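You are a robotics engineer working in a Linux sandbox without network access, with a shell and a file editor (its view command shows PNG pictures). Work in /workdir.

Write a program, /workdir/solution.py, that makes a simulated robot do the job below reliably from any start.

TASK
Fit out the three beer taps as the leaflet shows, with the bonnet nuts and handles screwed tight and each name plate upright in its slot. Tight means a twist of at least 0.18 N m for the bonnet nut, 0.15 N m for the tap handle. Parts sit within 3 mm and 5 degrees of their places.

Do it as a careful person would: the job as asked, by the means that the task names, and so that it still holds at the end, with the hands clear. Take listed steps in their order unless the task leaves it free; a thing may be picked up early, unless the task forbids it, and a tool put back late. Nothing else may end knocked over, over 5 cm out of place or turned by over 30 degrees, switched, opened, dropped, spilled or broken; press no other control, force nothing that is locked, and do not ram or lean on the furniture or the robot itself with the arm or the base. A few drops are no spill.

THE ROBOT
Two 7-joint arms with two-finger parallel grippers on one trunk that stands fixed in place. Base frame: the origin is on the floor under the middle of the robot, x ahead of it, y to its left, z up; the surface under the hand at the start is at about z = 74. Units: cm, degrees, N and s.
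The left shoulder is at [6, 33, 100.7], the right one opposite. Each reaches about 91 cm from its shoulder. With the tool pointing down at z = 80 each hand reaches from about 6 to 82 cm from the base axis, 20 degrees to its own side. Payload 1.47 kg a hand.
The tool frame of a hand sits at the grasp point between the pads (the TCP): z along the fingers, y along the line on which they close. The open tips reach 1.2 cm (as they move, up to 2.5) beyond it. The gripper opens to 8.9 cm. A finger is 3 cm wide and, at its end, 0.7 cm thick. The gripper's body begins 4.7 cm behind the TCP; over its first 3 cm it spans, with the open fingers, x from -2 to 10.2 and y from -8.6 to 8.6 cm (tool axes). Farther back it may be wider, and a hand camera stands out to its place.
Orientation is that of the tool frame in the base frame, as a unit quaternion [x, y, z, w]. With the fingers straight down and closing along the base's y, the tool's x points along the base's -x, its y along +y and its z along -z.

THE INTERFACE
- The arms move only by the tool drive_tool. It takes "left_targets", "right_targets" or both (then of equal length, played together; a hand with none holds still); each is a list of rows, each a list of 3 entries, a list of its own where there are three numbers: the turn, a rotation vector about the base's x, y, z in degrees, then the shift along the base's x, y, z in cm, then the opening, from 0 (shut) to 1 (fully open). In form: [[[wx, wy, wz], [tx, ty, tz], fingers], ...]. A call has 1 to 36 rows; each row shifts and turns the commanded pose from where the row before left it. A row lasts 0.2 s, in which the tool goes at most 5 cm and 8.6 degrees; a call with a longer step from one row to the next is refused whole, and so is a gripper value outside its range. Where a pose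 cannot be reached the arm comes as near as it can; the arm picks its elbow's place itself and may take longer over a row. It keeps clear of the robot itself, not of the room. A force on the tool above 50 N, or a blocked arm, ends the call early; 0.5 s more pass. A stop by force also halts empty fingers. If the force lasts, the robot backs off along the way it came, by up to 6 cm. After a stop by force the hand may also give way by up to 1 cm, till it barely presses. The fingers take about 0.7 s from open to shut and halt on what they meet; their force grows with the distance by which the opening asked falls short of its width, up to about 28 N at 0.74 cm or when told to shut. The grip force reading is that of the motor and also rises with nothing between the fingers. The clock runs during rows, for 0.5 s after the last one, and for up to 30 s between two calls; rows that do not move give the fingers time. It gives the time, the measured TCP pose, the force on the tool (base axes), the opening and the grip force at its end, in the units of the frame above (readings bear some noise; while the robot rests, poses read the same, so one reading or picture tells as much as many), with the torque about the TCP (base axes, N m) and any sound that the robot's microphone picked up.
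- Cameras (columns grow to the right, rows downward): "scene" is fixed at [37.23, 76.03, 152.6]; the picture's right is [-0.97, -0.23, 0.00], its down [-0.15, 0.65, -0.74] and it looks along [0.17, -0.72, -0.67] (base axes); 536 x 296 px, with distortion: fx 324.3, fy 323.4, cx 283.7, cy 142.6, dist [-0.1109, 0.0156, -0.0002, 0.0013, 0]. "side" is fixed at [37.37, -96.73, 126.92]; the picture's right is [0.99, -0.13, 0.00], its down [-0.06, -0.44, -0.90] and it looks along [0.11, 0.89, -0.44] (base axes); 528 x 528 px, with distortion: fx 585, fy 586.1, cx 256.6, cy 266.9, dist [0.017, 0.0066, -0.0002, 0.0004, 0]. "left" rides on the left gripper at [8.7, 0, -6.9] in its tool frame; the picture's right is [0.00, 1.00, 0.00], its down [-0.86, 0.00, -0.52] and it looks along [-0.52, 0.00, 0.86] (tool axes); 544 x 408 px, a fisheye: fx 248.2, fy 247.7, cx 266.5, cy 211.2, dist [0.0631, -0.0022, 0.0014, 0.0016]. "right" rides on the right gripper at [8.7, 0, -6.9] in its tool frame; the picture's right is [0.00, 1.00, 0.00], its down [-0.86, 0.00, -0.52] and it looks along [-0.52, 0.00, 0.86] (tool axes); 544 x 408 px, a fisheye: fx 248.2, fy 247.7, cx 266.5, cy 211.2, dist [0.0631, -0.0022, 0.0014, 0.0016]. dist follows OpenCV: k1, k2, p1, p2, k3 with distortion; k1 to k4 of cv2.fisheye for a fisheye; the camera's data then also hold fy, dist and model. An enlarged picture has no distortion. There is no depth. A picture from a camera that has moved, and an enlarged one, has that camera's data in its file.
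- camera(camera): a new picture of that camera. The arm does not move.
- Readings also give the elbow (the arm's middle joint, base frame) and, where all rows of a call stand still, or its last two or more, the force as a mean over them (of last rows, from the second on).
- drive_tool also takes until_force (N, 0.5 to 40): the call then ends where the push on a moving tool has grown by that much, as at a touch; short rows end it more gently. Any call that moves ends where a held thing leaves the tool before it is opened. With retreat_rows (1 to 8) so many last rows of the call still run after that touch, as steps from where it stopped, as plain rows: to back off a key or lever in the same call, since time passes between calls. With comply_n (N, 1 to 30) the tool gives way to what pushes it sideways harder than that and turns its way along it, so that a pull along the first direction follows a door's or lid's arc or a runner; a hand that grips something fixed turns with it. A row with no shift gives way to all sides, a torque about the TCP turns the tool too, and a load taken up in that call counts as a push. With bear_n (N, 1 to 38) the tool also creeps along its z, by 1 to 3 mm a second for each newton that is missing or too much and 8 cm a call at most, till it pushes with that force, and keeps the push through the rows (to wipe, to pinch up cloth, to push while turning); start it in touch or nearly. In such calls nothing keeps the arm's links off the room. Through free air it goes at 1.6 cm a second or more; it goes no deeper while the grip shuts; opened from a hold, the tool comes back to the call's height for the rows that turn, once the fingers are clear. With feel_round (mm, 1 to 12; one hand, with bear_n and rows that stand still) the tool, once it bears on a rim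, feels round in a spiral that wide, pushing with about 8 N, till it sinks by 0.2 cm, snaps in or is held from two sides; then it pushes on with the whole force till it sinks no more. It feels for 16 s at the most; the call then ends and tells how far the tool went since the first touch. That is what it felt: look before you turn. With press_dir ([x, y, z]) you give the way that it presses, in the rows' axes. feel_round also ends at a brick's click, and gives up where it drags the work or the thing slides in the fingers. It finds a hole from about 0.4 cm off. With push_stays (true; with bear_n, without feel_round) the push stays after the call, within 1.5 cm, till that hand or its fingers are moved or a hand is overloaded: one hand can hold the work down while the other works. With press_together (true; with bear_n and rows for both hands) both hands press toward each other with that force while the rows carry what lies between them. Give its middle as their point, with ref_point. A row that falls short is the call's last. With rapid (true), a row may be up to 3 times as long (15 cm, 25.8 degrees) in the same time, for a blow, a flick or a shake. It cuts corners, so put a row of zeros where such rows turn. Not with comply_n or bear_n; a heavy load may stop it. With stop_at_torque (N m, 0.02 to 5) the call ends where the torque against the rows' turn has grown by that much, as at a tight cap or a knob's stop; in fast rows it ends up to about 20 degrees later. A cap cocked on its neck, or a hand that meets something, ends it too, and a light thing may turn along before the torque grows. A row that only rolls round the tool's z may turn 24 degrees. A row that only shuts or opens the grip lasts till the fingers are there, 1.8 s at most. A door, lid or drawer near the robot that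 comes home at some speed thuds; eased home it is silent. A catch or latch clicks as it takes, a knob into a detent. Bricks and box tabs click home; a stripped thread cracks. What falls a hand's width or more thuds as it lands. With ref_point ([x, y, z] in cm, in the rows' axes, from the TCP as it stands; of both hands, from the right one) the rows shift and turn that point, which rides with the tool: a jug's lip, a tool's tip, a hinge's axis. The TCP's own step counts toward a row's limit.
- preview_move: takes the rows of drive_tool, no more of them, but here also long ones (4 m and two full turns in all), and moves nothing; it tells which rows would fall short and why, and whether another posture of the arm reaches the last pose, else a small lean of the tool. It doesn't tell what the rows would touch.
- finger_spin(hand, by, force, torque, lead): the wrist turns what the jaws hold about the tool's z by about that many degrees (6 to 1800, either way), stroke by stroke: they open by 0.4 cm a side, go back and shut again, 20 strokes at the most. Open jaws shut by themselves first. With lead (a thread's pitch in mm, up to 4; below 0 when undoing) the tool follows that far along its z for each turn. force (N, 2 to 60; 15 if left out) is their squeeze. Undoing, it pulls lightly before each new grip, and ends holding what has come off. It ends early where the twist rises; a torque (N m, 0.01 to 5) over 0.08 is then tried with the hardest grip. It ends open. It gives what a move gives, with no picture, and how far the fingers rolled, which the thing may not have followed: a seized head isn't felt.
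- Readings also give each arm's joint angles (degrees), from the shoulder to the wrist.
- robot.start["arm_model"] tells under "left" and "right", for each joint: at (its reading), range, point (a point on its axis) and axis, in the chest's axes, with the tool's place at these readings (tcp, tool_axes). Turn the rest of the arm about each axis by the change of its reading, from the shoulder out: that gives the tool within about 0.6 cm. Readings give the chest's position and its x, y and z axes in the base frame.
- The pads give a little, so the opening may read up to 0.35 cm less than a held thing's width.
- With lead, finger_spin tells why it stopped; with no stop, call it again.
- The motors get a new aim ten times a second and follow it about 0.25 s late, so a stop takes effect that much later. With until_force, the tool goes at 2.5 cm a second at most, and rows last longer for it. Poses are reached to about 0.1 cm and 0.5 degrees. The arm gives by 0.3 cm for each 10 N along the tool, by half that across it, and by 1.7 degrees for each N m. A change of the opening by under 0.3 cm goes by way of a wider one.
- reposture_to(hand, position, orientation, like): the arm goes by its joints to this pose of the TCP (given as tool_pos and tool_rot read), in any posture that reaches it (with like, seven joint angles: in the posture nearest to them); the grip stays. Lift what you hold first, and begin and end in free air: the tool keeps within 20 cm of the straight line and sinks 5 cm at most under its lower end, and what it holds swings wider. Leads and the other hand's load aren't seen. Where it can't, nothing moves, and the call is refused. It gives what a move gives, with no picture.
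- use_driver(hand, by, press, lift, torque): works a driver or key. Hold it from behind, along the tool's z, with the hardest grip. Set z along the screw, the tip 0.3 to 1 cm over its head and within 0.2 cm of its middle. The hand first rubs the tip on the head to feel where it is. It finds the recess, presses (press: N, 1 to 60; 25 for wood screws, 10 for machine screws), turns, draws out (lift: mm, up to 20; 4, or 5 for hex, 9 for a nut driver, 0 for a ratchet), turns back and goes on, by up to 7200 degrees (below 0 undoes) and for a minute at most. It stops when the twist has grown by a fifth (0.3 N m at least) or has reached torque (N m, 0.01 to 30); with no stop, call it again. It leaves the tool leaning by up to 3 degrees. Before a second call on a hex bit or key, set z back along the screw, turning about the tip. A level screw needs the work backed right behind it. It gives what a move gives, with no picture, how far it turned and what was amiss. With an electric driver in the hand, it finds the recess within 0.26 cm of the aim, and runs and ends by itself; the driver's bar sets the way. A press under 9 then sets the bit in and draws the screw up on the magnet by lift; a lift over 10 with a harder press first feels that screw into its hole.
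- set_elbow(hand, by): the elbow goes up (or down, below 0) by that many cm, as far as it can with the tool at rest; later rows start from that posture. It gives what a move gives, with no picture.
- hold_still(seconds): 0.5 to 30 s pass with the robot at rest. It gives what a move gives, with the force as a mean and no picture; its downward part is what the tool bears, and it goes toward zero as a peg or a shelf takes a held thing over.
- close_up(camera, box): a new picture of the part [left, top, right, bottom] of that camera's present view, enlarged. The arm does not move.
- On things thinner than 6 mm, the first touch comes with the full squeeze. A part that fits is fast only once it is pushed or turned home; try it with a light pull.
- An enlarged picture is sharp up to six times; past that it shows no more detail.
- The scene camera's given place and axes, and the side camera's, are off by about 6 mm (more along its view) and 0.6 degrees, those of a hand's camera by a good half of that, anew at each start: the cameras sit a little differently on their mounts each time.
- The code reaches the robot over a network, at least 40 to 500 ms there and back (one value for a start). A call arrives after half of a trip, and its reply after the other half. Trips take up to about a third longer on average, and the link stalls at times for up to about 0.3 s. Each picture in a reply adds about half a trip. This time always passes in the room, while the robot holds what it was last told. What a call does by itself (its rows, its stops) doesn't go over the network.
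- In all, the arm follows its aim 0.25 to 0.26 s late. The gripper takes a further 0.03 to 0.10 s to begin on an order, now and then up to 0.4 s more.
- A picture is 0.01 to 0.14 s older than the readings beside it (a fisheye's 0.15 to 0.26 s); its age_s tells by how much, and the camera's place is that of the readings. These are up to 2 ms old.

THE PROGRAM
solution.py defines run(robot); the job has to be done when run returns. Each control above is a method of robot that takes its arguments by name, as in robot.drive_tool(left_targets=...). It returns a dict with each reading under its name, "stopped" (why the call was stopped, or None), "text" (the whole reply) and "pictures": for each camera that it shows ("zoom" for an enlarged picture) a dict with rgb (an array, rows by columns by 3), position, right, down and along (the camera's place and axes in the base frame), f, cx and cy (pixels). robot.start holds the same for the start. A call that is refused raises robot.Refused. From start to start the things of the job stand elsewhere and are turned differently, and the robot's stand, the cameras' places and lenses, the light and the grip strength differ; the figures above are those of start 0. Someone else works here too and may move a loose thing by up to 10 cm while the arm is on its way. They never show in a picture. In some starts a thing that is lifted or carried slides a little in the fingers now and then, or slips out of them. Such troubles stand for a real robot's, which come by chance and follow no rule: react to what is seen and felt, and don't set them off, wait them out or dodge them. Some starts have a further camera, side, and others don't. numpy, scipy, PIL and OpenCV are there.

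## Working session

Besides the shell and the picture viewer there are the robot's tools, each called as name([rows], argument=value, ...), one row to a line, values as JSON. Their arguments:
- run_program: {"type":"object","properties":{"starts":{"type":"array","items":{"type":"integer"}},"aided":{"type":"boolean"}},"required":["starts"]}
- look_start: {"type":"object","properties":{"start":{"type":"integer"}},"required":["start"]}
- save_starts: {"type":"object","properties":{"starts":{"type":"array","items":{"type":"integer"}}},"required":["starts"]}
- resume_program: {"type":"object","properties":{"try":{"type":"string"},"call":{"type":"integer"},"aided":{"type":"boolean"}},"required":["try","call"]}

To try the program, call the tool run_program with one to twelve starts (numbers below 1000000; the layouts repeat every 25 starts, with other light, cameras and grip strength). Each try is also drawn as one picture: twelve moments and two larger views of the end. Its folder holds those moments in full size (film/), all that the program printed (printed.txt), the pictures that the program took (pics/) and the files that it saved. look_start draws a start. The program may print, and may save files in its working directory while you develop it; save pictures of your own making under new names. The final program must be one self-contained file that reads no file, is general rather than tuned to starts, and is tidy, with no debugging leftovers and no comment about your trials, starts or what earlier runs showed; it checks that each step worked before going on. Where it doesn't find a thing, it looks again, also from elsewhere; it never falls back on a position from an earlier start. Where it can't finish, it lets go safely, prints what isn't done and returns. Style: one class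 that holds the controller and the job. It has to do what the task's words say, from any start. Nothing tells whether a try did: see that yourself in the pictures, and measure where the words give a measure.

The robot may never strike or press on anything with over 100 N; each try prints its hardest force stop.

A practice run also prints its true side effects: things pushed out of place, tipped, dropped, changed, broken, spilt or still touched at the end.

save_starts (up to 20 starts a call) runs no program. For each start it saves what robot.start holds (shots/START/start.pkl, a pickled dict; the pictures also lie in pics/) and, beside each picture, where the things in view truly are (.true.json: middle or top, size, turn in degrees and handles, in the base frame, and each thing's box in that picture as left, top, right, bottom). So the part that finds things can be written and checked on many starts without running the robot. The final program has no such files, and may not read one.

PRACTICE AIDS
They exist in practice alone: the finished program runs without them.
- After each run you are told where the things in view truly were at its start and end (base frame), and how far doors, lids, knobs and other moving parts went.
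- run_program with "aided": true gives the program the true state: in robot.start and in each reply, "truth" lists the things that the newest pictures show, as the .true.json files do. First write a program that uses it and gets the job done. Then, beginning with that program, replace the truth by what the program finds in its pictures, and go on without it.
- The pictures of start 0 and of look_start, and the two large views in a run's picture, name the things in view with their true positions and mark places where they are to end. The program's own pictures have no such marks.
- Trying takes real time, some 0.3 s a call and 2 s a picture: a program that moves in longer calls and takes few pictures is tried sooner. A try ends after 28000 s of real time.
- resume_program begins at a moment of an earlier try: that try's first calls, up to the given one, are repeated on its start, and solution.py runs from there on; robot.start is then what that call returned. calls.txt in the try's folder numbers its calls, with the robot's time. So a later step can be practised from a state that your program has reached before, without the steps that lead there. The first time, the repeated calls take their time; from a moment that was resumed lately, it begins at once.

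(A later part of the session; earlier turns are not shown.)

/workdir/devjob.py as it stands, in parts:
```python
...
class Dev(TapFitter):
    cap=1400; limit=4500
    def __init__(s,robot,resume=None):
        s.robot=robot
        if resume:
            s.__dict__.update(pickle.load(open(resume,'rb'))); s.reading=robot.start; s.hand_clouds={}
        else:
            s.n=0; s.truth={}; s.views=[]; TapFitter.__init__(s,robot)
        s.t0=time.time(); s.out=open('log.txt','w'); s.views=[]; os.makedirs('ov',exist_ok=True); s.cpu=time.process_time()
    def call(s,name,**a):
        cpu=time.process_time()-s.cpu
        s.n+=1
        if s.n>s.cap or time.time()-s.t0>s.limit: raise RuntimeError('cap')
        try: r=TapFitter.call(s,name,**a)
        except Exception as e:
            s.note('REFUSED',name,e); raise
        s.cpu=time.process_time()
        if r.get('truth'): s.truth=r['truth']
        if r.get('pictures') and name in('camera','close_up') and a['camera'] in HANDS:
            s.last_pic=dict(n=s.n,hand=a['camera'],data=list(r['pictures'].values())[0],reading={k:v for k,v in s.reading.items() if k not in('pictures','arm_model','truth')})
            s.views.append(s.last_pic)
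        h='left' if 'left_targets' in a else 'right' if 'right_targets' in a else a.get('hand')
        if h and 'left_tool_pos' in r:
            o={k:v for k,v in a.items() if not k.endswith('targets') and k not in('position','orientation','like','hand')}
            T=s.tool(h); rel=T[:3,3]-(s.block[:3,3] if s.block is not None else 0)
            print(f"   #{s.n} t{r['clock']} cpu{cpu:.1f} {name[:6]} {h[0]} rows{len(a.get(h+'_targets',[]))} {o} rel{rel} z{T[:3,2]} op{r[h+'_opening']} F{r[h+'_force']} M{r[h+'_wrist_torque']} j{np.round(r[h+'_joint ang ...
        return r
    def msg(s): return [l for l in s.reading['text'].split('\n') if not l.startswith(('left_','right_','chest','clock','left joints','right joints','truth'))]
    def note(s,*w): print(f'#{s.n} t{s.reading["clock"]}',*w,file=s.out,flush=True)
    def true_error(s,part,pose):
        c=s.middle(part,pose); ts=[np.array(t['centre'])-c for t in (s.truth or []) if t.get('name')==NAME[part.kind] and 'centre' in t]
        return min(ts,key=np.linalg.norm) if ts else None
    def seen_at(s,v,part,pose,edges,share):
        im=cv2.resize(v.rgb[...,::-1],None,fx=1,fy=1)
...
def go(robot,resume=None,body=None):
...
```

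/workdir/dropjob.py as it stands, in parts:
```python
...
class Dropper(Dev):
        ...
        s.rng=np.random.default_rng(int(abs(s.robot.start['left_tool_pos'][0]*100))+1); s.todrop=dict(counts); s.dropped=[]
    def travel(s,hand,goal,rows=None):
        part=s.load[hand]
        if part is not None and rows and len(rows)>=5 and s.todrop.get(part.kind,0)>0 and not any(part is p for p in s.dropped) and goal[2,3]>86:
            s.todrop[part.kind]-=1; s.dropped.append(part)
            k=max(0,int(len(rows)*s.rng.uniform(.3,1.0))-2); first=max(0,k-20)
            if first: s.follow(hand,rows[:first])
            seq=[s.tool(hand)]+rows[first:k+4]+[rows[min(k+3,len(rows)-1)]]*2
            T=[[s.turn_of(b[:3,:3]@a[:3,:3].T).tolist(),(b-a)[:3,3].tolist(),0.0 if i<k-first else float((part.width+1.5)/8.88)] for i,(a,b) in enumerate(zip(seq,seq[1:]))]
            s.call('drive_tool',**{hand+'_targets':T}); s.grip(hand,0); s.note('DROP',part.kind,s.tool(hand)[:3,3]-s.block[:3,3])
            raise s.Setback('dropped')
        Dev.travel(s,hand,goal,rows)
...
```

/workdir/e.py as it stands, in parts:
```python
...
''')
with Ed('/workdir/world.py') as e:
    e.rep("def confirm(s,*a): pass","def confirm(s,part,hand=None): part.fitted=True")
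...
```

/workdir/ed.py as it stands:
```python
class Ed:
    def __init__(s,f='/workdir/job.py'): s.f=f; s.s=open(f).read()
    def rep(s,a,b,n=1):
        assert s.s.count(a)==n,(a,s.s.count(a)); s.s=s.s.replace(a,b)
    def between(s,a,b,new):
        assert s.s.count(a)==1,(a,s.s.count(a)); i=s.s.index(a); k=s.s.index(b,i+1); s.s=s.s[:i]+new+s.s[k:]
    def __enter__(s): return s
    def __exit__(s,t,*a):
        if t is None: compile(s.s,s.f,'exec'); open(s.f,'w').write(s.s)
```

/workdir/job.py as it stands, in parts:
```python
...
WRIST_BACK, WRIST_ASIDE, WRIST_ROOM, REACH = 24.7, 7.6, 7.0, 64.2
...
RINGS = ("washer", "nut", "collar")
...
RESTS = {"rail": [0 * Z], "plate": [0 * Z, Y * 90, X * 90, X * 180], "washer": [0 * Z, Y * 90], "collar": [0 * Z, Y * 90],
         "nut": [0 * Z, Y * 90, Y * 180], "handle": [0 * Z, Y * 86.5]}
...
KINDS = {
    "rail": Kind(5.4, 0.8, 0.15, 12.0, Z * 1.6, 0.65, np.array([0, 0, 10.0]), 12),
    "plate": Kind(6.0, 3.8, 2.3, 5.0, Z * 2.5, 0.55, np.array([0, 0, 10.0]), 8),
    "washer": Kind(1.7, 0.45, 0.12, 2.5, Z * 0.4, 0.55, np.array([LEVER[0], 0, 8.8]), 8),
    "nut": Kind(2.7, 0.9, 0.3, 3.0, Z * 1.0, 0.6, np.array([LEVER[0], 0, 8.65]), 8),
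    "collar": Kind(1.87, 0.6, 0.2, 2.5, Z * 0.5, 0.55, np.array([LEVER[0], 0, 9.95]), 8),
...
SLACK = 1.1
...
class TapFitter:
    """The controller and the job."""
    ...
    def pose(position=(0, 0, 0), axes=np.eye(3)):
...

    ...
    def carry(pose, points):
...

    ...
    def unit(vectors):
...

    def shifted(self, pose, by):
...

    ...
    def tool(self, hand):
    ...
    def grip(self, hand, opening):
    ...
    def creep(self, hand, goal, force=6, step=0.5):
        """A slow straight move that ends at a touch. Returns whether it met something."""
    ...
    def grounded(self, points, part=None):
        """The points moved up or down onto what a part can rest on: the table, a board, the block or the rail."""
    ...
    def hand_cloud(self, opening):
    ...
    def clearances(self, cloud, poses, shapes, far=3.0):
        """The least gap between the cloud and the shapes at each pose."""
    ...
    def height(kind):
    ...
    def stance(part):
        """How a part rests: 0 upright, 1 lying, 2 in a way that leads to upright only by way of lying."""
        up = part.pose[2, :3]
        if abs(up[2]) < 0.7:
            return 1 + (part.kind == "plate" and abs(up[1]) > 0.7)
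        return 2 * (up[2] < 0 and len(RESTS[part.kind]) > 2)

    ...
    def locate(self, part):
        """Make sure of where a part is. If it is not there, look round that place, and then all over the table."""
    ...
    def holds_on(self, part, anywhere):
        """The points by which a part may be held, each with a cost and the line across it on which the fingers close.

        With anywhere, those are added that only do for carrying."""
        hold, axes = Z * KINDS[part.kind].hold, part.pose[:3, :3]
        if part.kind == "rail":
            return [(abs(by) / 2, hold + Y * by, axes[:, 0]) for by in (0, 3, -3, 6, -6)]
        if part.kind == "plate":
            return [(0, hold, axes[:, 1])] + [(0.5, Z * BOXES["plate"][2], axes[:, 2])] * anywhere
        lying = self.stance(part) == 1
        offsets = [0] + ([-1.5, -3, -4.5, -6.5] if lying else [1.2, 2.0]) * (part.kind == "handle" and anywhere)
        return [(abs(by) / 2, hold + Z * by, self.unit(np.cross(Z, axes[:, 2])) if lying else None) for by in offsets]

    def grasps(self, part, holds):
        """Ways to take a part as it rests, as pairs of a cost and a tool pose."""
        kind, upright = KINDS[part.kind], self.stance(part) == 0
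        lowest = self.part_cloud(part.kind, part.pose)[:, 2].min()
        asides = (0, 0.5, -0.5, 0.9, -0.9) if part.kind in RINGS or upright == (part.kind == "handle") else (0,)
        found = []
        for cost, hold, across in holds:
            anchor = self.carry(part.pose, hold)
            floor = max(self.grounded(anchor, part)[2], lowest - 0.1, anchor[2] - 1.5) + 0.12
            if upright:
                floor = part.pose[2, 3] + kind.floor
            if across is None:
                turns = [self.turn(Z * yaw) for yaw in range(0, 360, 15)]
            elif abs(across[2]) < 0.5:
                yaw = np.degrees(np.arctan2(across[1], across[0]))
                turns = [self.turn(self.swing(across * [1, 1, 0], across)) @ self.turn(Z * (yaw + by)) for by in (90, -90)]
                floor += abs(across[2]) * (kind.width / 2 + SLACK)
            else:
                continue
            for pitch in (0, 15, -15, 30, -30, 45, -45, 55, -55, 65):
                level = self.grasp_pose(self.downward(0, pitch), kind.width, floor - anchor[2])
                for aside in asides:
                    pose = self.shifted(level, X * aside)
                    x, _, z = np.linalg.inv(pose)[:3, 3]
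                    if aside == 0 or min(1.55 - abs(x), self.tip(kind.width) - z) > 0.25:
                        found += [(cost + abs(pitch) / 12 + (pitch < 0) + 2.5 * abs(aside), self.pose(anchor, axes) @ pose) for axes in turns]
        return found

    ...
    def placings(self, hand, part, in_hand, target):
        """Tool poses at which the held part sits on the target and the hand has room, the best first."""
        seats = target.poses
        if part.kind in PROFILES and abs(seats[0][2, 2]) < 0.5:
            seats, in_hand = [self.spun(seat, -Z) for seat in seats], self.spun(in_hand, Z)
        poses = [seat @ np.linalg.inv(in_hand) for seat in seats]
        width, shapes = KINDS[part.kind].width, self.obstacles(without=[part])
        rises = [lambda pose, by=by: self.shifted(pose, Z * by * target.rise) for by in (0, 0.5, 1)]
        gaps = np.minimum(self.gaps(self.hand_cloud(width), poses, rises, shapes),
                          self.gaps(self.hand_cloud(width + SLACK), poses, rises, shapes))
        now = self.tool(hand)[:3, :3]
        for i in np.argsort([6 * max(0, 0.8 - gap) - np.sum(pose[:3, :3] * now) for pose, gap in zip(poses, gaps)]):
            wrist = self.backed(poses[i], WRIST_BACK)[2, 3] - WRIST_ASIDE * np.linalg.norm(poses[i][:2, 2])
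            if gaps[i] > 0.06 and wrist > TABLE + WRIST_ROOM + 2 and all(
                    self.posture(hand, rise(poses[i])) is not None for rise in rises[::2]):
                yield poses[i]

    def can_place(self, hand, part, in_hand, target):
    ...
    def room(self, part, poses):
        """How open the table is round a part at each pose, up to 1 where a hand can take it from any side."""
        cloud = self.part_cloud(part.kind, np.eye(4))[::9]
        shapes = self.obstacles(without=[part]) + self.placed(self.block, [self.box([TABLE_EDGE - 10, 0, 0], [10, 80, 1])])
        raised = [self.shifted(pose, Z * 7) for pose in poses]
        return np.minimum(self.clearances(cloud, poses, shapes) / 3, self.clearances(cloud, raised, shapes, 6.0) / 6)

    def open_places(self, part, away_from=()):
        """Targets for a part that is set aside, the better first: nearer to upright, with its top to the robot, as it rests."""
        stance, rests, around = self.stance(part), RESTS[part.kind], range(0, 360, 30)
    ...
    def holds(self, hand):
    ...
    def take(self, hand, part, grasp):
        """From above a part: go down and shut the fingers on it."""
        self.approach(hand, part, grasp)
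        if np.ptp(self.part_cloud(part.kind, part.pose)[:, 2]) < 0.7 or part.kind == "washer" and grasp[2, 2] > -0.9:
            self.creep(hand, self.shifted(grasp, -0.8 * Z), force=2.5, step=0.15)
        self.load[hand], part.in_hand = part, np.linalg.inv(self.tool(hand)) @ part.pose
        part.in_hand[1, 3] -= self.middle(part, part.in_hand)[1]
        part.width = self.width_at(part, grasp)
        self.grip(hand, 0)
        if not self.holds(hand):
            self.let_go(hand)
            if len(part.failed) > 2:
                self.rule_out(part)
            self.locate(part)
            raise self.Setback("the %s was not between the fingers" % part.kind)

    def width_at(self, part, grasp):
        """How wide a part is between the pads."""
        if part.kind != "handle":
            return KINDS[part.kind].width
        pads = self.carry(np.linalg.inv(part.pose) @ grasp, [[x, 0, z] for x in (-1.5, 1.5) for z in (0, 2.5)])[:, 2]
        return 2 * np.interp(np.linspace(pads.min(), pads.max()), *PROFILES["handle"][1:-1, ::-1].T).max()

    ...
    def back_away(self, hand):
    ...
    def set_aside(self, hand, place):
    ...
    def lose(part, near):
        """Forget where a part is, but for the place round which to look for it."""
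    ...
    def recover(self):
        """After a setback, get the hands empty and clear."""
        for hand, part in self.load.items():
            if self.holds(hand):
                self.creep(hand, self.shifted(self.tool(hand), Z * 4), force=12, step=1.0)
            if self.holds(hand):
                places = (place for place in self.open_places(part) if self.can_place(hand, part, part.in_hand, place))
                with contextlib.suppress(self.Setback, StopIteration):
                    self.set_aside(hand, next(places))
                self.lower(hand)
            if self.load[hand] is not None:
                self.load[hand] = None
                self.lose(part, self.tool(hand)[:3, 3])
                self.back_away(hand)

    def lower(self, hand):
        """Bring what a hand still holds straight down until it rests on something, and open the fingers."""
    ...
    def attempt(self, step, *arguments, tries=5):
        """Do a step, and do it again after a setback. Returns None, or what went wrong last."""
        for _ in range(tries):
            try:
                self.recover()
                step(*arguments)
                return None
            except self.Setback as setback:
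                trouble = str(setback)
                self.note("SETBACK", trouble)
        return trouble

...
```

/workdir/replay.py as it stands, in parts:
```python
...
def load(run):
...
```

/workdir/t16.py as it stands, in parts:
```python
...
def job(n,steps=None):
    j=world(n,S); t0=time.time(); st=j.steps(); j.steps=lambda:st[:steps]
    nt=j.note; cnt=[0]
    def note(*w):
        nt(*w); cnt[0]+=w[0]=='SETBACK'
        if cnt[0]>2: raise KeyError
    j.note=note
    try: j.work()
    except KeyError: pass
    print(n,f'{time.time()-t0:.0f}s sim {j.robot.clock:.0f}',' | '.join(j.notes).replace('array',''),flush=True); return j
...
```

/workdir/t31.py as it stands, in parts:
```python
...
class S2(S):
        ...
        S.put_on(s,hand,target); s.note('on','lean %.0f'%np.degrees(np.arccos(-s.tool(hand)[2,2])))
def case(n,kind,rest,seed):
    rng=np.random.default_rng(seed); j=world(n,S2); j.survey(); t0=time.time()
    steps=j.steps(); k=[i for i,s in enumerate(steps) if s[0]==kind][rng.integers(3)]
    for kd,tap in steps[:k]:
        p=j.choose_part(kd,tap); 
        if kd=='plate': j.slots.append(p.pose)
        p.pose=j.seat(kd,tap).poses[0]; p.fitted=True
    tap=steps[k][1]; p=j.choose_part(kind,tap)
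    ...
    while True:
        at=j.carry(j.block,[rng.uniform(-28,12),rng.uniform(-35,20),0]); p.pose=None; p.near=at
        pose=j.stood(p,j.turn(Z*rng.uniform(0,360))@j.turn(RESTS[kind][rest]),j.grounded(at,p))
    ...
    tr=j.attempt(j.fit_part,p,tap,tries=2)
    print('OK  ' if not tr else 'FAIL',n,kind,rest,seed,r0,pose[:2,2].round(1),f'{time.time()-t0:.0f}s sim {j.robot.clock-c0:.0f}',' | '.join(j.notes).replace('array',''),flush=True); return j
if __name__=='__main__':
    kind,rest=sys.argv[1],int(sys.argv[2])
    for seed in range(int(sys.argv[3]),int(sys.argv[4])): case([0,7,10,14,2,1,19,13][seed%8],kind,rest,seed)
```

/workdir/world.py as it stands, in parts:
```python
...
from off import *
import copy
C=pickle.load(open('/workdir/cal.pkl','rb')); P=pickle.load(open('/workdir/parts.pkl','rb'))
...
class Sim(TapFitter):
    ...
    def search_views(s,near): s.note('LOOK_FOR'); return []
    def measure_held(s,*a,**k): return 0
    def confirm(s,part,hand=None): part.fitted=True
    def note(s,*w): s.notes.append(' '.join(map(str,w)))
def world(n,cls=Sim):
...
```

```bash
cd /workdir; python - <<'E'
from ed import Ed
with Ed() as e:
    e.rep('''            self.creep(hand, self.shifted(grasp, -0.8 * Z), force=2.5, step=0.15)
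''','''            self.grip(hand, KINDS[part.kind].width + 0.6)
            self.creep(hand, self.shifted(grasp, -0.8 * Z), force=2.5, step=0.15)
''')
    e.rep('''            if self.holds(hand):
                places = (place for place in self.open_places(part) if self.can_place(hand, part, part.in_hand, place))
                with contextlib.suppress(self.Setback, StopIteration):
                    self.set_aside(hand, next(places))
                self.lower(hand)
            if self.load[hand] is not None:
                self.load[hand] = None
                self.lose(part, self.tool(hand)[:3, 3])
                self.back_away(hand)
''','''                for place in self.open_places(part):
                    if self.holds(hand) and self.can_place(hand, part, part.in_hand, place):
                        with contextlib.suppress(self.Setback):
                            self.set_aside(hand, place)
                            self.locate(part)
                    if self.load[hand] is None:
                        break
                self.lower(hand)
            if self.load[hand] is not None:
                self.load[hand] = None
                self.lose(part, self.tool(hand)[:3, 3])
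                self.back_away(hand)
''')
E
(timeout 550 python t31.py nut 1 0 8 > o1.txt 2>&1 &  timeout 550 python t31.py plate 1 0 8 > o2.txt 2>&1; wait); cut -c1-330 o1.txt o2.txt
```

```text
OK   0 nut 1 0 [-17. -33.   1.] [1.  0.1] 1s sim 28 take r lean 30 | on lean 60
OK   7 nut 1 1 [ 10. -27.   1.] [ 0.9 -0.3] 1s sim 29 take r lean 15 | on lean 75
OK   10 nut 1 2 [-16.  10.   1.] [0.8 0.5] 6s sim 99 free nut [-16.06   9.78   1.31] | take l lean 0 | down l st 1 [-23.   9.] drop 0.0 | R | take r lean 45 | on lean 45
OK   14 nut 1 3 [-19.   9.   1.] [-0.9 -0.5] 1s sim 33 take l lean 45 | on lean 45
OK   2 nut 1 4 [-8. 19.  1.] [0.9 0.5] 3s sim 79 free nut [-7.55 18.69  1.31] | take l lean 0 | down l st 1 [-20.  -6.] drop 0.0 | R | take r lean 45 | on lean 45
FAIL 1 nut 1 5 [ 4. -7.  1.] [-0.2  1. ] 21s sim 11 free nut [ 4.32 -6.66  1.31] | drag False -> [ 4.3 -6.7] | withdraw False -> [ 4.3 -6.7] | SETBACK there is no way to take the nut | free nut [ 4.32 -6.66  1.31] | drag False -> [ 4.3 -6.7] | withdraw False -> [ 4.3 -6.7] | SETBACK there is no way to take the nut
OK   19 nut 1 6 [-14. -15.   1.] [-0.7  0.7] 1s sim 28 take l lean 45 | on lean 45
OK   13 nut 1 7 [8. 8. 1.] [0.2 1. ] 14s sim 81 free nut [7.89 7.66 1.31] | drag True -> [ 9.3 13. ] | take l lean 45 | on lean 45
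FAIL 0 plate 1 0 [-17. -33.   0.] [1.  0.1] 1s sim 33 free plate [-17.21 -32.75   0.25] | take r lean 30 | SETBACK no free way for the right arm | LOOK_FOR | LOOK_FOR | LOOK_FOR | SETBACK a plate is not to be found
FAIL 7 plate 1 1 [ 10. -27.   0.] [ 0.9 -0.3] 1s sim 54 free plate [ 10.02 -27.07   0.25] | take r lean 0 | SETBACK no free way for the right arm | LOOK_FOR | LOOK_FOR | LOOK_FOR | SETBACK a plate is not to be found
FAIL 10 plate 1 2 [-16.  10.   0.] [0.8 0.5] 2s sim 47 free plate [-16.06   9.78   0.25] | R | take l lean 0 | SETBACK no free way for the left arm | LOOK_FOR | LOOK_FOR | LOOK_FOR | SETBACK a plate is not to be found
OK   14 plate 1 3 [-24. -11.   0.] [-1.   0.1] 1s sim 30 take l lean 55 | on lean 35
FAIL 2 plate 1 4 [-8. 19.  0.] [0.9 0.5] 1s sim 43 free plate [-7.55 18.69  0.25] | take l lean 15 | SETBACK no free way for the left arm | LOOK_FOR | LOOK_FOR | LOOK_FOR | SETBACK a plate is not to be found
OK   1 plate 1 5 [-26. -14.   0.] [-0.8  0.5] 1s sim 30 take l lean 55 | on lean 35
FAIL 19 plate 1 6 [-14. -15.   0.] [-0.7  0.7] 1s sim 36 free plate [-14.27 -14.7    0.25] | take l lean 0 | SETBACK no free way for the left arm | LOOK_FOR | LOOK_FOR | LOOK_FOR | SETBACK a plate is not to be found
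FAIL 13 plate 1 7 [8. 8. 0.] [0.2 1. ] 2s sim 53 free plate [7.89 7.66 0.25] | R | take l lean 15 | SETBACK no free way for the left arm | LOOK_FOR | LOOK_FOR | LOOK_FOR | SETBACK a plate is not to be found
```

```bash
cd /workdir; cat > t38.py <<'E'
from t31 import *
import t31
class S3(S2):
    def travel_to_any(s,hand,poses,down=0.0):
        poses=list(itertools.islice(poses,5))
        if s.load[hand] is not None: print('tta',len(poses),[(p[:3,3].round(),p[:3,2].round(1)) for p in poses][:2])
        return S2.travel_to_any(s,hand,poses,down)
    def can_place(s,hand,part,in_hand,target):
        r=S2.can_place(s,hand,part,in_hand,target)
        if r: print('can',hand,in_hand.round(2)[:3].tolist(),target.seat)
        return r
    def placings(s,hand,part,in_hand,target):
        if s.load[hand] is not None: print('placings',in_hand.round(2)[:3].tolist())
        return S2.placings(s,hand,part,in_hand,target)
t31.S2=S3
case(0,'plate',1,0)
E
python t38.py 2>&1 | cut -c1-250
```

```text
can right [[0.5, 0.0, 0.87, -1.98], [0.0, -1.0, 0.0, -0.0], [0.87, -0.0, -0.5, 3.99]] True
placings [[0.5, 0.0, 0.87, -2.38], [0.0, -1.0, -0.0, 0.0], [0.87, 0.0, -0.5, 3.3]]
tta 0 []
placings [[0.5, 0.0, 0.87, -2.38], [0.0, -1.0, -0.0, 0.0], [0.87, 0.0, -0.5, 3.3]]
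placings [[0.5, 0.0, 0.87, -2.38], [0.0, -1.0, -0.0, 0.0], [0.87, 0.0, -0.5, 3.3]]
placings [[0.5, 0.0, 0.87, -2.38], [0.0, -1.0, -0.0, 0.0], [0.87, 0.0, -0.5, 3.3]]
placings [[0.5, 0.0, 0.87, -2.38], [0.0, -1.0, -0.0, 0.0], [0.87, 0.0, -0.5, 3.3]]
placings [[0.5, 0.0, 0.87, -2.38], [0.0, -1.0, -0.0, 0.0], [0.87, 0.0, -0.5, 3.3]]
FAIL 0 plate 1 0 [-17. -33.   0.] [1.  0.1] 1s sim 33 free plate [-17.21 -32.75   0.25] | take r lean 30 | SETBACK no free way for the right arm | LOOK_FOR | LOOK_FOR | LOOK_FOR | SETBACK a plate is not to be found
```

```bash
cd /workdir; python - <<'E'
from ed import Ed
with Ed('world.py') as e:
    e.rep('''    def measure_held(s''','''    def creep(s,hand,goal,force=6,step=.5): return TapFitter.creep(s,hand,s.shifted(goal,Z*.65*(force==2.5)),force,step)
    def measure_held(s''')
with Ed('t31.py') as e:
    e.rep("""' | '.join(j.notes).replace('array','')""","""' | '.join(j.notes).replace('array','').replace('withdraw False','').replace('SETBACK there is no way to take the','NOWAY')[:260]""")
E
(timeout 550 python t31.py nut 1 8 32 > o1.txt 2>&1 &  timeout 550 python t31.py plate 1 0 24 > o2.txt 2>&1; wait); grep -c OK o1.txt o2.txt; grep -hE "FAIL|drag|Error" o1.txt o2.txt | cut -c1-230
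```

```text
o1.txt:20
o2.txt:21
FAIL 0 nut 1 8 [ 11. -17.   1.] [ 0.2 -1. ] 2s sim 22 free nut [ 11.49 -17.47   1.31] | drag False -> [ 11.5 -17.5] |  -> [ 11.5 -17.5] | NOWAY nut | free nut [ 11.49 -17.47   1.31] | drag False -> [ 11.5 -17.5] |  -> [ 11.5 -17.5
OK   14 nut 1 11 [-8. -2.  1.] [1.  0.2] 27s sim 136 free nut [-8.03 -1.92  1.31] | R | drag True -> [-16.7  -4.2] | free nut [-16.72  -4.25   1.31] | R | take r lean 0 | down r st 1 [-26. -15.] drop 0.0 | take l lean 45 | on lean
FAIL 1 nut 1 13 [ 6. 10.  1.] [-0.1  1. ] 13s sim 53 free nut [6.21 9.61 1.31] | drag True -> [ 9.1 -1. ] | free nut [ 9.06 -1.02  1.31] | drag False -> [ 9.1 -1. ] |  -> [ 9.1 -1. ] | NOWAY nut | free nut [ 9.06 -1.02  1.31] | dr
OK   0 nut 1 16 [-11. -30.   1.] [-0.6  0.8] 11s sim 68 free nut [-10.77 -29.83   1.31] | drag True -> [-12.3 -35.6] | take r lean 45 | on lean 45
FAIL 10 nut 1 18 [11. -4.  1.] [-0.6 -0.8] 6s sim 18 free nut [10.79 -3.98  1.31] | drag False -> [10.8 -4. ] |  -> [10.8 -4. ] | NOWAY nut | free nut [10.79 -3.98  1.31] | drag False -> [10.8 -4. ] |  -> [10.8 -4. ] | NOWAY nut
FAIL 13 nut 1 23 [-2. 12. 13.] [0.3 1. ] 3s sim 15 free nut [-1.87 11.94 12.91] | drag False -> [-1.9 11.9] |  -> [-1.9 11.9] | NOWAY nut | free nut [-1.87 11.94 12.91] | drag False -> [-1.9 11.9] |  -> [-1.9 11.9] | NOWAY nut
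OK   1 nut 1 29 [-8. -6.  1.] [-0.1  1. ] 10s sim 74 free nut [-7.75 -6.44  1.31] | R | drag True -> [-16.7  -6.4] | take r lean 30 | on lean 60
FAIL 7 plate 1 1 [ 10. -27.   0.] [ 0.9 -0.3] 2s sim 54 free plate [ 10.02 -27.07   0.25] | take r lean 0 | SETBACK no free way for the right arm | LOOK_FOR | LOOK_FOR | LOOK_FOR | SETBACK a plate is not to be found
FAIL 10 plate 1 2 [-16.  10.   0.] [0.8 0.5] 2s sim 47 free plate [-16.06   9.78   0.25] | R | take l lean 0 | SETBACK no free way for the left arm | LOOK_FOR | LOOK_FOR | LOOK_FOR | SETBACK a plate is not to be found
FAIL 2 plate 1 4 [-8. 19.  0.] [0.9 0.5] 2s sim 43 free plate [-7.55 18.69  0.25] | take l lean 15 | SETBACK no free way for the left arm | LOOK_FOR | LOOK_FOR | LOOK_FOR | SETBACK a plate is not to be found
FAIL 19 plate 1 6 [-14. -15.   0.] [-0.7  0.7] 1s sim 36 free plate [-14.27 -14.7    0.25] | take l lean 0 | SETBACK no free way for the left arm | LOOK_FOR | LOOK_FOR | LOOK_FOR | SETBACK a plate is not to be found
FAIL 13 plate 1 7 [8. 8. 0.] [0.2 1. ] 2s sim 53 free plate [7.89 7.66 0.25] | R | take l lean 15 | SETBACK no free way for the left arm | LOOK_FOR | LOOK_FOR | LOOK_FOR | SETBACK a plate is not to be found
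FAIL 0 plate 1 8 [ 11. -17.   0.] [ 0.2 -1. ] 1s sim 39 free plate [ 11.49 -17.47   0.25] | take r lean 15 | SETBACK no free way for the right arm | LOOK_FOR | LOOK_FOR | LOOK_FOR | SETBACK a plate is not to be found
FAIL 10 plate 1 10 [-20.  11.   0.] [0.6 0.8] 2s sim 46 free plate [-19.69  10.56   0.25] | R | take l lean 0 | SETBACK no free way for the left arm | LOOK_FOR | LOOK_FOR | LOOK_FOR | SETBACK a plate is not to be found
FAIL 14 plate 1 11 [-8. -2.  0.] [1.  0.2] 11s sim 114 free plate [-8.03 -1.92  0.25] | drag True -> [-7.3 -4.8] | free plate [-7.25 -4.82  0.25] | R | drag True -> [-19.4 -11.8] | free plate [-19.38 -11.82   0.25] | take r lean 0
FAIL 2 plate 1 12 [ 10. -25.   0.] [0.4 0.9] 2s sim 48 free plate [  9.87 -24.59   0.25] | take r lean 0 | SETBACK no free way for the right arm | LOOK_FOR | LOOK_FOR | LOOK_FOR | SETBACK a plate is not to be found
FAIL 1 plate 1 13 [ 6. 10.  0.] [-0.1  1. ] 30s sim 9 free plate [6.21 9.61 0.25] | drag False -> [6.2 9.6] |  -> [6.2 9.6] | NOWAY plate | free plate [6.21 9.61 0.25] | drag False -> [6.2 9.6] |  -> [6.2 9.6] | NOWAY plate
FAIL 19 plate 1 14 [-2. -5. 12.] [ 0.1 -1. ] 1s sim 57 free plate [-2.35 -4.84 11.85] | R | take l lean 0 | SETBACK no free way for the left arm | LOOK_FOR | LOOK_FOR | LOOK_FOR | SETBACK a plate is not to be found
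OK   13 plate 1 15 [-14. -10.   0.] [ 1.  -0.2] 15s sim 141 free plate [-14.19  -9.86   0.25] | drag True -> [-16.4 -18.1] | free plate [-16.39 -18.07   0.25] | take r lean 30 | on lean 60 | take l lean 0 | on lean 0
FAIL 10 plate 1 18 [11. -4.  0.] [-0.6 -0.8] 22s sim 13 free plate [10.79 -3.98  0.25] | drag False -> [10.8 -4. ] |  -> [10.8 -4. ] | NOWAY plate | free plate [10.79 -3.98  0.25] | drag False -> [10.8 -4. ] |  -> [10.8 -4. ] | NO
FAIL 14 plate 1 19 [  9. -11.   0.] [-0.8  0.5] 27s sim 9 free plate [  9.12 -10.99   0.25] | drag False -> [  9.1 -11. ] |  -> [  9.1 -11. ] | NOWAY plate | free plate [  9.12 -10.99   0.25] | drag False -> [  9.1 -11. ] |  -> [ 
FAIL 2 plate 1 20 [11.  3.  0.] [-0.9  0.3] 3s sim 49 free plate [11.45  3.17  0.25] | R | take l lean 0 | SETBACK no free way for the left arm | LOOK_FOR | LOOK_FOR | LOOK_FOR | SETBACK a plate is not to be found
FAIL 1 plate 1 21 [-20.   2.   0.] [ 1. -0.] 1s sim 42 free plate [-20.11   1.96   0.25] | take l lean 0 | SETBACK no free way for the left arm | LOOK_FOR | LOOK_FOR | LOOK_FOR | SETBACK a plate is not to be found
FAIL 13 plate 1 23 [-2. 12. 12.] [0.3 1. ] 1s sim 42 free plate [-1.87 11.94 11.85] | R | take l lean 0 | SETBACK no free way for the left arm | LOOK_FOR | LOOK_FOR | LOOK_FOR | SETBACK a plate is not to be found
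```

```bash
cd /workdir; sed -i "s/case(0,'plate',1,0)/case(10,'plate',1,2)/" t38.py; python t38.py 2>&1 | cut -c1-250 | uniq
```

```text
can left [[-0.0, 0.0, -1.0, 3.8], [0.0, 1.0, 0.0, -0.0], [1.0, 0.0, -0.0, 2.0]] False
placings [[0.0, -0.0, -1.0, 3.8], [0.0, 1.0, -0.0, 0.0], [1.0, -0.0, 0.0, 1.85]]
tta 0 []
placings [[0.0, -0.0, -1.0, 3.8], [0.0, 1.0, -0.0, 0.0], [1.0, -0.0, 0.0, 1.85]]
FAIL 10 plate 1 2 [-16.  10.   0.] [0.8 0.5] 2s sim 47 free plate [-16.06   9.78   0.25] | R | take l lean 0 | SETBACK no free way for the left arm | LOOK_FOR | LOOK_FOR | LOOK_FOR | SETBACK a plate is not to be found
```

```bash
cd /workdir; python - <<'E'
from ed import Ed
with Ed() as e:
    e.rep('''        rises = [lambda pose, by=by: self.shifted(pose, Z * by * target.rise) for by in (0, 0.5, 1)]
''','''        lowest = 0.5 if self.load[hand] is part and not target.seat else 0.0
        rises = [lambda pose, by=by: self.shifted(pose, Z * by) for by in np.linspace(lowest, target.rise, 3)]
''')
    e.rep('''        return [(abs(by) / 2, hold + Z * by, self.unit(np.cross(Z, axes[:, 2])) if lying else None) for by in offsets]
''','''        ends = [(2, Z * self.height(part.kind) / 2, axes[:, 2])] * (part.kind in RINGS and lying and anywhere)
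        return ends + [(abs(by) / 2, hold + Z * by, self.unit(np.cross(Z, axes[:, 2])) if lying else None) for by in offsets]
''')
    e.rep('''        if part.kind != "handle":
            return KINDS[part.kind].width
''','''        if part.kind != "handle":
            return self.height(part.kind) if abs(grasp[:3, 1] @ part.pose[:3, 2]) > 0.7 else KINDS[part.kind].width
''')
    e.rep('''        raised = [self.shifted(pose, Z * 7) for pose in poses]
        return np.minimum(self.clearances(cloud, poses, shapes) / 3, self.clearances(cloud, raised, shapes, 6.0) / 6)
''','''        raised = [self.shifted(pose, Z * 7) for pose in poses]
        stretch = np.min([np.linalg.norm(np.array(poses)[:, :2, 3] - arm.points[1, :2], axis=1) for arm in self.arm.values()], axis=0)
        return np.min([self.clearances(cloud, poses, shapes) / 3, self.clearances(cloud, raised, shapes, 6.0) / 6,
                       (REACH + 16 - stretch) / 14], axis=0)
''')
    e.rep('''"""How open the table is round a part at each pose, up to 1 where a hand can take it from any side."""''','''"""How open and near the table is round a part at each pose, up to 1 where a hand can take it from any side."""''')
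E
(timeout 550 python t31.py nut 1 8 32 > o1.txt 2>&1 &  timeout 550 python t31.py plate 1 0 24 > o2.txt 2>&1; wait); grep -c ^OK o1.txt o2.txt; grep -hE "FAIL|Error" o1.txt o2.txt | cut -c1-200
```

```text
o1.txt:22
o2.txt:8
FAIL 1 nut 1 13 [ 6. 10.  1.] [-0.1  1. ] 15s sim 51 free nut [6.21 9.61 1.31] | drag True -> [8.4 1.4] | free nut [8.41 1.4  1.31] | drag False -> [8.4 1.4] |  -> [8.4 1.4] | NOWAY nut | free nut [8.
FAIL 10 nut 1 18 [11. -4.  1.] [-0.6 -0.8] 45s sim 18 free nut [10.79 -3.98  1.31] | drag False -> [10.8 -4. ] |  -> [10.8 -4. ] | NOWAY nut | free nut [10.79 -3.98  1.31] | drag False -> [10.8 -4. ] 
FAIL 7 plate 1 1 [ 10. -27.   0.] [ 0.9 -0.3] 2s sim 54 free plate [ 10.02 -27.07   0.25] | take r lean 0 | SETBACK no free way for the right arm | LOOK_FOR | LOOK_FOR | LOOK_FOR | SETBACK a plate is 
FAIL 10 plate 1 2 [-16.  10.   0.] [0.8 0.5] 2s sim 47 free plate [-16.06   9.78   0.25] | R | take l lean 0 | SETBACK no free way for the left arm | LOOK_FOR | LOOK_FOR | LOOK_FOR | SETBACK a plate i
FAIL 2 plate 1 4 [-8. 19.  0.] [0.9 0.5] 1s sim 43 free plate [-7.55 18.69  0.25] | take l lean 15 | SETBACK no free way for the left arm | LOOK_FOR | LOOK_FOR | LOOK_FOR | SETBACK a plate is not to b
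FAIL 19 plate 1 6 [-14. -15.   0.] [-0.7  0.7] 1s sim 36 free plate [-14.27 -14.7    0.25] | take l lean 0 | SETBACK no free way for the left arm | LOOK_FOR | LOOK_FOR | LOOK_FOR | SETBACK a plate is 
FAIL 13 plate 1 7 [8. 8. 0.] [0.2 1. ] 2s sim 53 free plate [7.89 7.66 0.25] | R | take l lean 15 | SETBACK no free way for the left arm | LOOK_FOR | LOOK_FOR | LOOK_FOR | SETBACK a plate is not to be
FAIL 0 plate 1 8 [ 11. -17.   0.] [ 0.2 -1. ] 1s sim 39 free plate [ 11.49 -17.47   0.25] | take r lean 15 | SETBACK no free way for the right arm | LOOK_FOR | LOOK_FOR | LOOK_FOR | SETBACK a plate is
FAIL 10 plate 1 10 [-20.  11.   0.] [0.6 0.8] 2s sim 46 free plate [-19.69  10.56   0.25] | R | take l lean 0 | SETBACK no free way for the left arm | LOOK_FOR | LOOK_FOR | LOOK_FOR | SETBACK a plate 
FAIL 14 plate 1 11 [-8. -2.  0.] [1.  0.2] 8s sim 114 free plate [-8.03 -1.92  0.25] | drag True -> [-7.3 -4.8] | free plate [-7.25 -4.82  0.25] | R | drag True -> [-19.4 -11.8] | free plate [-19.38 -
FAIL 2 plate 1 12 [ 10. -25.   0.] [0.4 0.9] 1s sim 48 free plate [  9.87 -24.59   0.25] | take r lean 0 | SETBACK no free way for the right arm | LOOK_FOR | LOOK_FOR | LOOK_FOR | SETBACK a plate is n
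FAIL 1 plate 1 13 [ 6. 10.  0.] [-0.1  1. ] 27s sim 9 free plate [6.21 9.61 0.25] | drag False -> [6.2 9.6] |  -> [6.2 9.6] | NOWAY plate | free plate [6.21 9.61 0.25] | drag False -> [6.2 9.6] |  -> 
FAIL 19 plate 1 14 [-2. -5. 12.] [ 0.1 -1. ] 1s sim 57 free plate [-2.35 -4.84 11.85] | R | take l lean 0 | SETBACK no free way for the left arm | LOOK_FOR | LOOK_FOR | LOOK_FOR | SETBACK a plate is n
FAIL 10 plate 1 18 [11. -4.  0.] [-0.6 -0.8] 40s sim 13 free plate [10.79 -3.98  0.25] | drag False -> [10.8 -4. ] |  -> [10.8 -4. ] | NOWAY plate | free plate [10.79 -3.98  0.25] | drag False -> [10.
FAIL 14 plate 1 19 [  9. -11.   0.] [-0.8  0.5] 30s sim 9 free plate [  9.12 -10.99   0.25] | drag False -> [  9.1 -11. ] |  -> [  9.1 -11. ] | NOWAY plate | free plate [  9.12 -10.99   0.25] | drag F
FAIL 2 plate 1 20 [11.  3.  0.] [-0.9  0.3] 3s sim 49 free plate [11.45  3.17  0.25] | R | take l lean 0 | SETBACK no free way for the left arm | LOOK_FOR | LOOK_FOR | LOOK_FOR | SETBACK a plate is no
FAIL 1 plate 1 21 [-20.   2.   0.] [ 1. -0.] 1s sim 42 free plate [-20.11   1.96   0.25] | take l lean 0 | SETBACK no free way for the left arm | LOOK_FOR | LOOK_FOR | LOOK_FOR | SETBACK a plate is no
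FAIL 13 plate 1 23 [-2. 12. 12.] [0.3 1. ] 1s sim 42 free plate [-1.87 11.94 11.85] | R | take l lean 0 | SETBACK no free way for the left arm | LOOK_FOR | LOOK_FOR | LOOK_FOR | SETBACK a plate is not
```

```bash
cd /workdir; python - <<'E'
from ed import Ed
with Ed() as e:
    e.rep('''        lowest = 0.5 if self.load[hand] is part and not target.seat else 0.0
        rises = [lambda pose, by=by: self.shifted(pose, Z * by) for by in np.linspace(lowest, target.rise, 3)]
        gaps = np.minimum(self.gaps(self.hand_cloud(width), poses, rises, shapes),
                          self.gaps(self.hand_cloud(width + SLACK), poses, rises, shapes))
''','''        rises = [lambda pose, by=by: self.shifted(pose, Z * by * target.rise) for by in (0, 0.5, 1)]
        lowest = [self.shifted(pose, Z * 0.5 * (self.load[hand] is part and not target.seat)) for pose in poses]
        gaps = np.min([self.gaps(self.hand_cloud(opening), lowest, rises, shapes) for opening in (width, width + SLACK)], axis=0)
''')
E
(timeout 550 python t31.py nut 2 0 16 > o1.txt 2>&1 &  timeout 550 python t31.py plate 1 0 24 > o2.txt 2>&1; wait); grep -c ^OK o1.txt o2.txt; grep -hE "FAIL|Error" o1.txt o2.txt | cut -c1-250
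```

```text
o1.txt:15
o2.txt:21
FAIL 1 nut 2 5 [ 4. -7.  1.] [ 0. -0.] 37s sim 12 free nut [ 4.32 -6.66  1.  ] | drag False -> [ 4.3 -6.7] |  -> [ 4.3 -6.7] | NOWAY nut | free nut [ 4.32 -6.66  1.  ] | drag False -> [ 4.3 -6.7] |  -> [ 4.3 -6.7] | NOWAY nut
FAIL 1 plate 1 13 [ 6. 10.  0.] [-0.1  1. ] 26s sim 9 free plate [6.21 9.61 0.25] | drag False -> [6.2 9.6] |  -> [6.2 9.6] | NOWAY plate | free plate [6.21 9.61 0.25] | drag False -> [6.2 9.6] |  -> [6.2 9.6] | NOWAY plate
FAIL 10 plate 1 18 [11. -4.  0.] [-0.6 -0.8] 40s sim 13 free plate [10.79 -3.98  0.25] | drag False -> [10.8 -4. ] |  -> [10.8 -4. ] | NOWAY plate | free plate [10.79 -3.98  0.25] | drag False -> [10.8 -4. ] |  -> [10.8 -4. ] | NOWAY plate
FAIL 14 plate 1 19 [  9. -11.   0.] [-0.8  0.5] 31s sim 9 free plate [  9.12 -10.99   0.25] | drag False -> [  9.1 -11. ] |  -> [  9.1 -11. ] | NOWAY plate | free plate [  9.12 -10.99   0.25] | drag False -> [  9.1 -11. ] |  -> [  9.1 -11. ] | NOWAY 
```

```bash
cd /workdir; python - <<'E'
from ed import Ed
with Ed('t31.py') as e:
    e.rep("at=j.carry(j.block,[rng.uniform(-28,12),rng.uniform(-35,20),0])","at=j.carry(j.block,[rng.uniform(*BOX[:2]),rng.uniform(*BOX[2:]),0])")
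    e.rep("def case(","import os\nBOX=eval(os.environ.get('BOX','-28,12,-35,20')); LAY=eval(os.environ.get('LAY','0,7,10,14,2,1,19,13'))\ndef case(")
    e.rep("case([0,7,10,14,2,1,19,13][seed%8]","case(LAY[seed%len(LAY)]")
E
(BOX=-2.5,2.5,-14,14 LAY=24,10,0,7 timeout 550 python t31.py plate 1 0 16 > o1.txt 2>&1 &  BOX=-13,-3,-14,14 timeout 550 python t31.py plate 1 0 12 > o2.txt 2>&1; wait); grep -c ^OK o1.txt o2.txt; grep -hE "FAIL|Error" o1.txt o2.txt | cut -c1-200
```

```text
o1.txt:11
o2.txt:3
FAIL 10 plate 1 1 [  2. -10.  12.] [ 0.9 -0.3] 2s sim 14 free plate [ 2.25 -9.96 11.85] | drag False -> [  2.3 -10. ] |  -> [  2.3 -10. ] | NOWAY plate | free plate [ 2.25 -9.96 11.85] | drag False ->
FAIL 10 plate 1 5 [ 2. 11. 12.] [ 0.6 -0.8] 5s sim 14 free plate [ 2.37 11.13 11.85] | drag False -> [ 2.4 11.1] |  -> [ 2.4 11.1] | NOWAY plate | free plate [ 2.37 11.13 11.85] | drag False -> [ 2.4 
FAIL 10 plate 1 9 [ 1. 12. 12.] [ 0.6 -0.8] 3s sim 17 free plate [ 1.08 11.63 11.85] | drag False -> [ 1.1 11.6] |  -> [ 1.1 11.6] | NOWAY plate | free plate [ 1.08 11.63 11.85] | drag False -> [ 1.1 
FAIL 24 plate 1 12 [ 2. -9. 12.] [0.4 0.9] 2s sim 10 free plate [ 2.23 -8.7  11.85] | drag False -> [ 2.2 -8.7] |  -> [ 2.2 -8.7] | NOWAY plate | free plate [ 2.23 -8.7  11.85] | drag False -> [ 2.2 -
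FAIL 10 plate 1 13 [ 2.  9. 12.] [-0.1  1. ] 3s sim 10 free plate [ 1.78  8.71 11.85] | drag False -> [1.8 8.7] |  -> [1.8 8.7] | NOWAY plate | free plate [ 1.78  8.71 11.85] | drag False -> [1.8 8.7]
TypeError: can't multiply sequence by non-int of type 'numpy.bool'
```

```bash
cd /workdir; python - <<'E'
from ed import Ed
with Ed() as e:
    e.rep('''        if abs(up[2]) < 0.7:
            return 1 + (part.kind == "plate" and abs(up[1]) > 0.7)
        return 2 * (up[2] < 0 and len(RESTS[part.kind]) > 2)''','''        if abs(up[2]) < 0.7:
            return 2 if part.kind == "plate" and abs(up[1]) > 0.7 else 1
        return 2 if up[2] < 0 and len(RESTS[part.kind]) > 2 else 0''')
    e.rep('''            floor = max(self.grounded(anchor, part)[2], lowest - 0.1, anchor[2] - 1.5) + 0.12
            if upright:
                floor = part.pose[2, 3] + kind.floor
''','''            ground = self.grounded(anchor, part)[2]
            floor = max(ground, lowest - 0.1, anchor[2] - 1.5) + 0.14
            if upright:
                floor = max(lowest + kind.floor, ground + 0.14)
''')
    e.rep('''            except self.Setback as setback:
                trouble = str(setback)
                self.note("SETBACK", trouble)''','''            except Exception as setback:
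                trouble = str(setback)
                self.note("SETBACK", trouble, setback)''')
with Ed('devjob.py') as e:
    e.rep("raise RuntimeError('cap')","raise KeyboardInterrupt('cap')")
    e.rep("    def note(s,*w): print(","""    def note(s,*w):
        if w[0]=='SETBACK': w=w[:2] if isinstance(w[2],s.Setback) else ('SETBACK BUG',traceback.format_exc())
        print(""")
    e.rep("    except Exception as e:\n        j.note(traceback","    except BaseException as e:\n        j.note(traceback")
with Ed('dropjob.py') as e:
    e.rep("    except Exception as e:\n        j.note(traceback","    except BaseException as e:\n        j.note(traceback")
    e.rep("def travel(s,hand,goal,rows=None)","def travel(s,hand,goal,rows)")
with Ed('world.py') as e:
    e.rep("    def note(s,*w): s.notes","""    def note(s,*w):
        if w[0]=='SETBACK':
            if not isinstance(w[2],s.Setback): traceback.print_exc()
            w=w[:2]
        s.notes""")
    e.rep("import copy","import copy,traceback")
with Ed('t16.py') as e:
    e.rep("raise KeyError","raise KeyboardInterrupt"); e.rep("except KeyError","except KeyboardInterrupt")
E
(BOX=-2.5,2.5,-14,14 LAY=24,10,0,7 timeout 550 python t31.py plate 1 0 16 > o1.txt 2>&1 &  BOX=-13,-3,-14,14 timeout 550 python t31.py plate 1 0 12 > o2.txt 2>&1; wait); grep -c ^OK o1.txt o2.txt; grep -hE "FAIL|Error" o1.txt o2.txt | cut -c1-200
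```

```text
o1.txt:13
o2.txt:10
FAIL 10 plate 1 1 [  2. -10.  12.] [ 0.9 -0.3] 3s sim 14 free plate [ 2.25 -9.96 11.85] | drag False -> [  2.3 -10. ] |  -> [  2.3 -10. ] | NOWAY plate | free plate [ 2.25 -9.96 11.85] | drag False ->
FAIL 10 plate 1 5 [ 2. 11. 12.] [ 0.6 -0.8] 5s sim 14 free plate [ 2.37 11.13 11.85] | drag False -> [ 2.4 11.1] |  -> [ 2.4 11.1] | NOWAY plate | free plate [ 2.37 11.13 11.85] | drag False -> [ 2.4 
FAIL 10 plate 1 13 [ 2.  9. 12.] [-0.1  1. ] 4s sim 10 free plate [ 1.78  8.71 11.85] | drag False -> [1.8 8.7] |  -> [1.8 8.7] | NOWAY plate | free plate [ 1.78  8.71 11.85] | drag False -> [1.8 8.7]
FAIL 10 plate 1 10 [-11.   9.   0.] [0.6 0.8] 21s sim 24 free plate [-10.92   9.2    0.25] | drag False -> [-10.9   9.2] |  -> [-10.9   9.2] | NOWAY plate | free plate [-10.92   9.2    0.25] | drag Fa
FAIL 14 plate 1 11 [-10. -10.   0.] [ 0.2 -1. ] 20s sim 22 free plate [-10.25 -10.14   0.25] | drag False -> [-10.2 -10.1] |  -> [-10.2 -10.1] | NOWAY plate | free plate [-10.25 -10.14   0.25] | drag 
```

```bash
cd /workdir; (timeout 570 python t16.py 10 5 9 17 20 > o1.txt 2>&1 &  timeout 570 python t16.py 18 24 8 11 23 > o2.txt 2>&1; wait); cat o1.txt o2.txt | sed 's/ | R//g; s/  */ /g' | cut -c1-420
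```

```text
10 120s sim 811 free handle [ 2.75 18.7 4.7 ] | down handle [-26. 6.] | free handle [ 4.75 49.5 1.2 ] | down handle [-20. 30.] | free rail [-6.65 5.9 0.8 ] | drag False -> [-6.7 5.9] | withdraw False -> [-6.7 5.9] | blockers [('nut', ([-17., -2., 1.])), ('washer', ([-18., 22., 0.])), ('collar', ([-19., 16., 0.]))] | down nut [-14. -36.] | down washer [-26. -36.] | down collar [-26. -30.] | free rail [-6.65 5.9 0.8 ] 
5 76s sim 686 free handle [4.35 9.9 4.7 ] | down handle [-23. 21.] | free handle [-15.85 13.4 4.7 ] | down handle [-26. 3.] | free washer [-6.05 -6. 0.4 ] | drag True -> [-16.5 -6. ] | free washer [-3.75 3.4 0.4 ] | drag False -> [-3.8 3.4] | withdraw False -> [-3.8 3.4] | blockers [('handle', ([-26., 3., 5.]))] | down handle [-26. -9.] | free washer [-3.75 3.4 0.4 ] | drag True -> [-16.3 6.8]
9 44s sim 578 free handle [-7.25 18.2 4.7 ] | down handle [-23. 12.] | free handle [-5.45 -3.3 4.7 ] | down handle [-23. -12.] | free collar [-6.35 6.6 0.5 ] | drag True -> [-16.5 3.9]
17 38s sim 550 free collar [ 5.15 16.7 0.5 ] | down collar [-26. -6.] | free handle [-9.95 19.1 4.7 ] | down handle [-23. 12.] | free washer [-5.25 6.4 0.4 ] | drag True -> [-16.8 3.3]
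20 32s sim 484 free nut [-7.15 -4.4 1. ] | drag True -> [-16.6 -4.4]
18 163s sim 879 free collar [ 5.35 16.3 0.5 ] | drag True -> [ 6.1 19.2] | free rail [-6.35 4.7 0.8 ] | drag False -> [-6.4 4.7] | withdraw False -> [-6.4 4.7] | blockers [('washer', ([-13., 16., 0.])), ('nut', ([-16., -5., 1.])), ('handle', ([-1., 29., 6.])), ('washer', ([-16., 11., 0.])), ('handle', ([-13., 39., 5.]))] | down washer [-26. -33.] | down nut [-20. -36.] | down handle [-14. -36.] | down washer [-26. -2
24 70s sim 472 free handle [-12.15 -4.4 4.7 ] | down handle [-26. 0.]
8 35s sim 484 free handle [-12.45 5.8 4.7 ] | down handle [-23. -12.]
11 35s sim 440 free handle [-10.25 4. 4.7 ] | down handle [-26. -0.]
23 46s sim 529 free nut [ 5.15 -5.2 1. ] | down nut [-17. -21.] | free handle [-8.75 17.3 4.7 ] | down handle [-23. -15.] | free handle [-7.25 7.5 4.7 ] | down handle [-26. -3.]
```

```bash
cd /workdir; grep -c SETBACK o1.txt o2.txt; grep -hE "^(10|18) " o1.txt o2.txt | sed 's/ | R//g; s/  */ /g' | cut -c420-900; cat > solution.py <<'E'
from devjob import *
def run(robot): go(robot)
E
python -c "
import devjob; print(devjob.Dev.cap, devjob.Dev.limit)"; sed -i 's/cap=1400; limit=4500/cap=1500; limit=7000/' devjob.py; cp job.py job_v5.py
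```

```text
o1.txt:0
o2.txt:0
 | drag False -> [-6.7 5.9] | withdraw True -> [-17.3 7.6] | free handle [-6.75 29.8 2.1 ] | down handle [-23. 18.]
27.] | down handle [-20. -30.] | free rail [-6.35 4.7 0.8 ] | drag False -> [-6.4 4.7] | withdraw True -> [-18.3 9.3]
1400 4500
```

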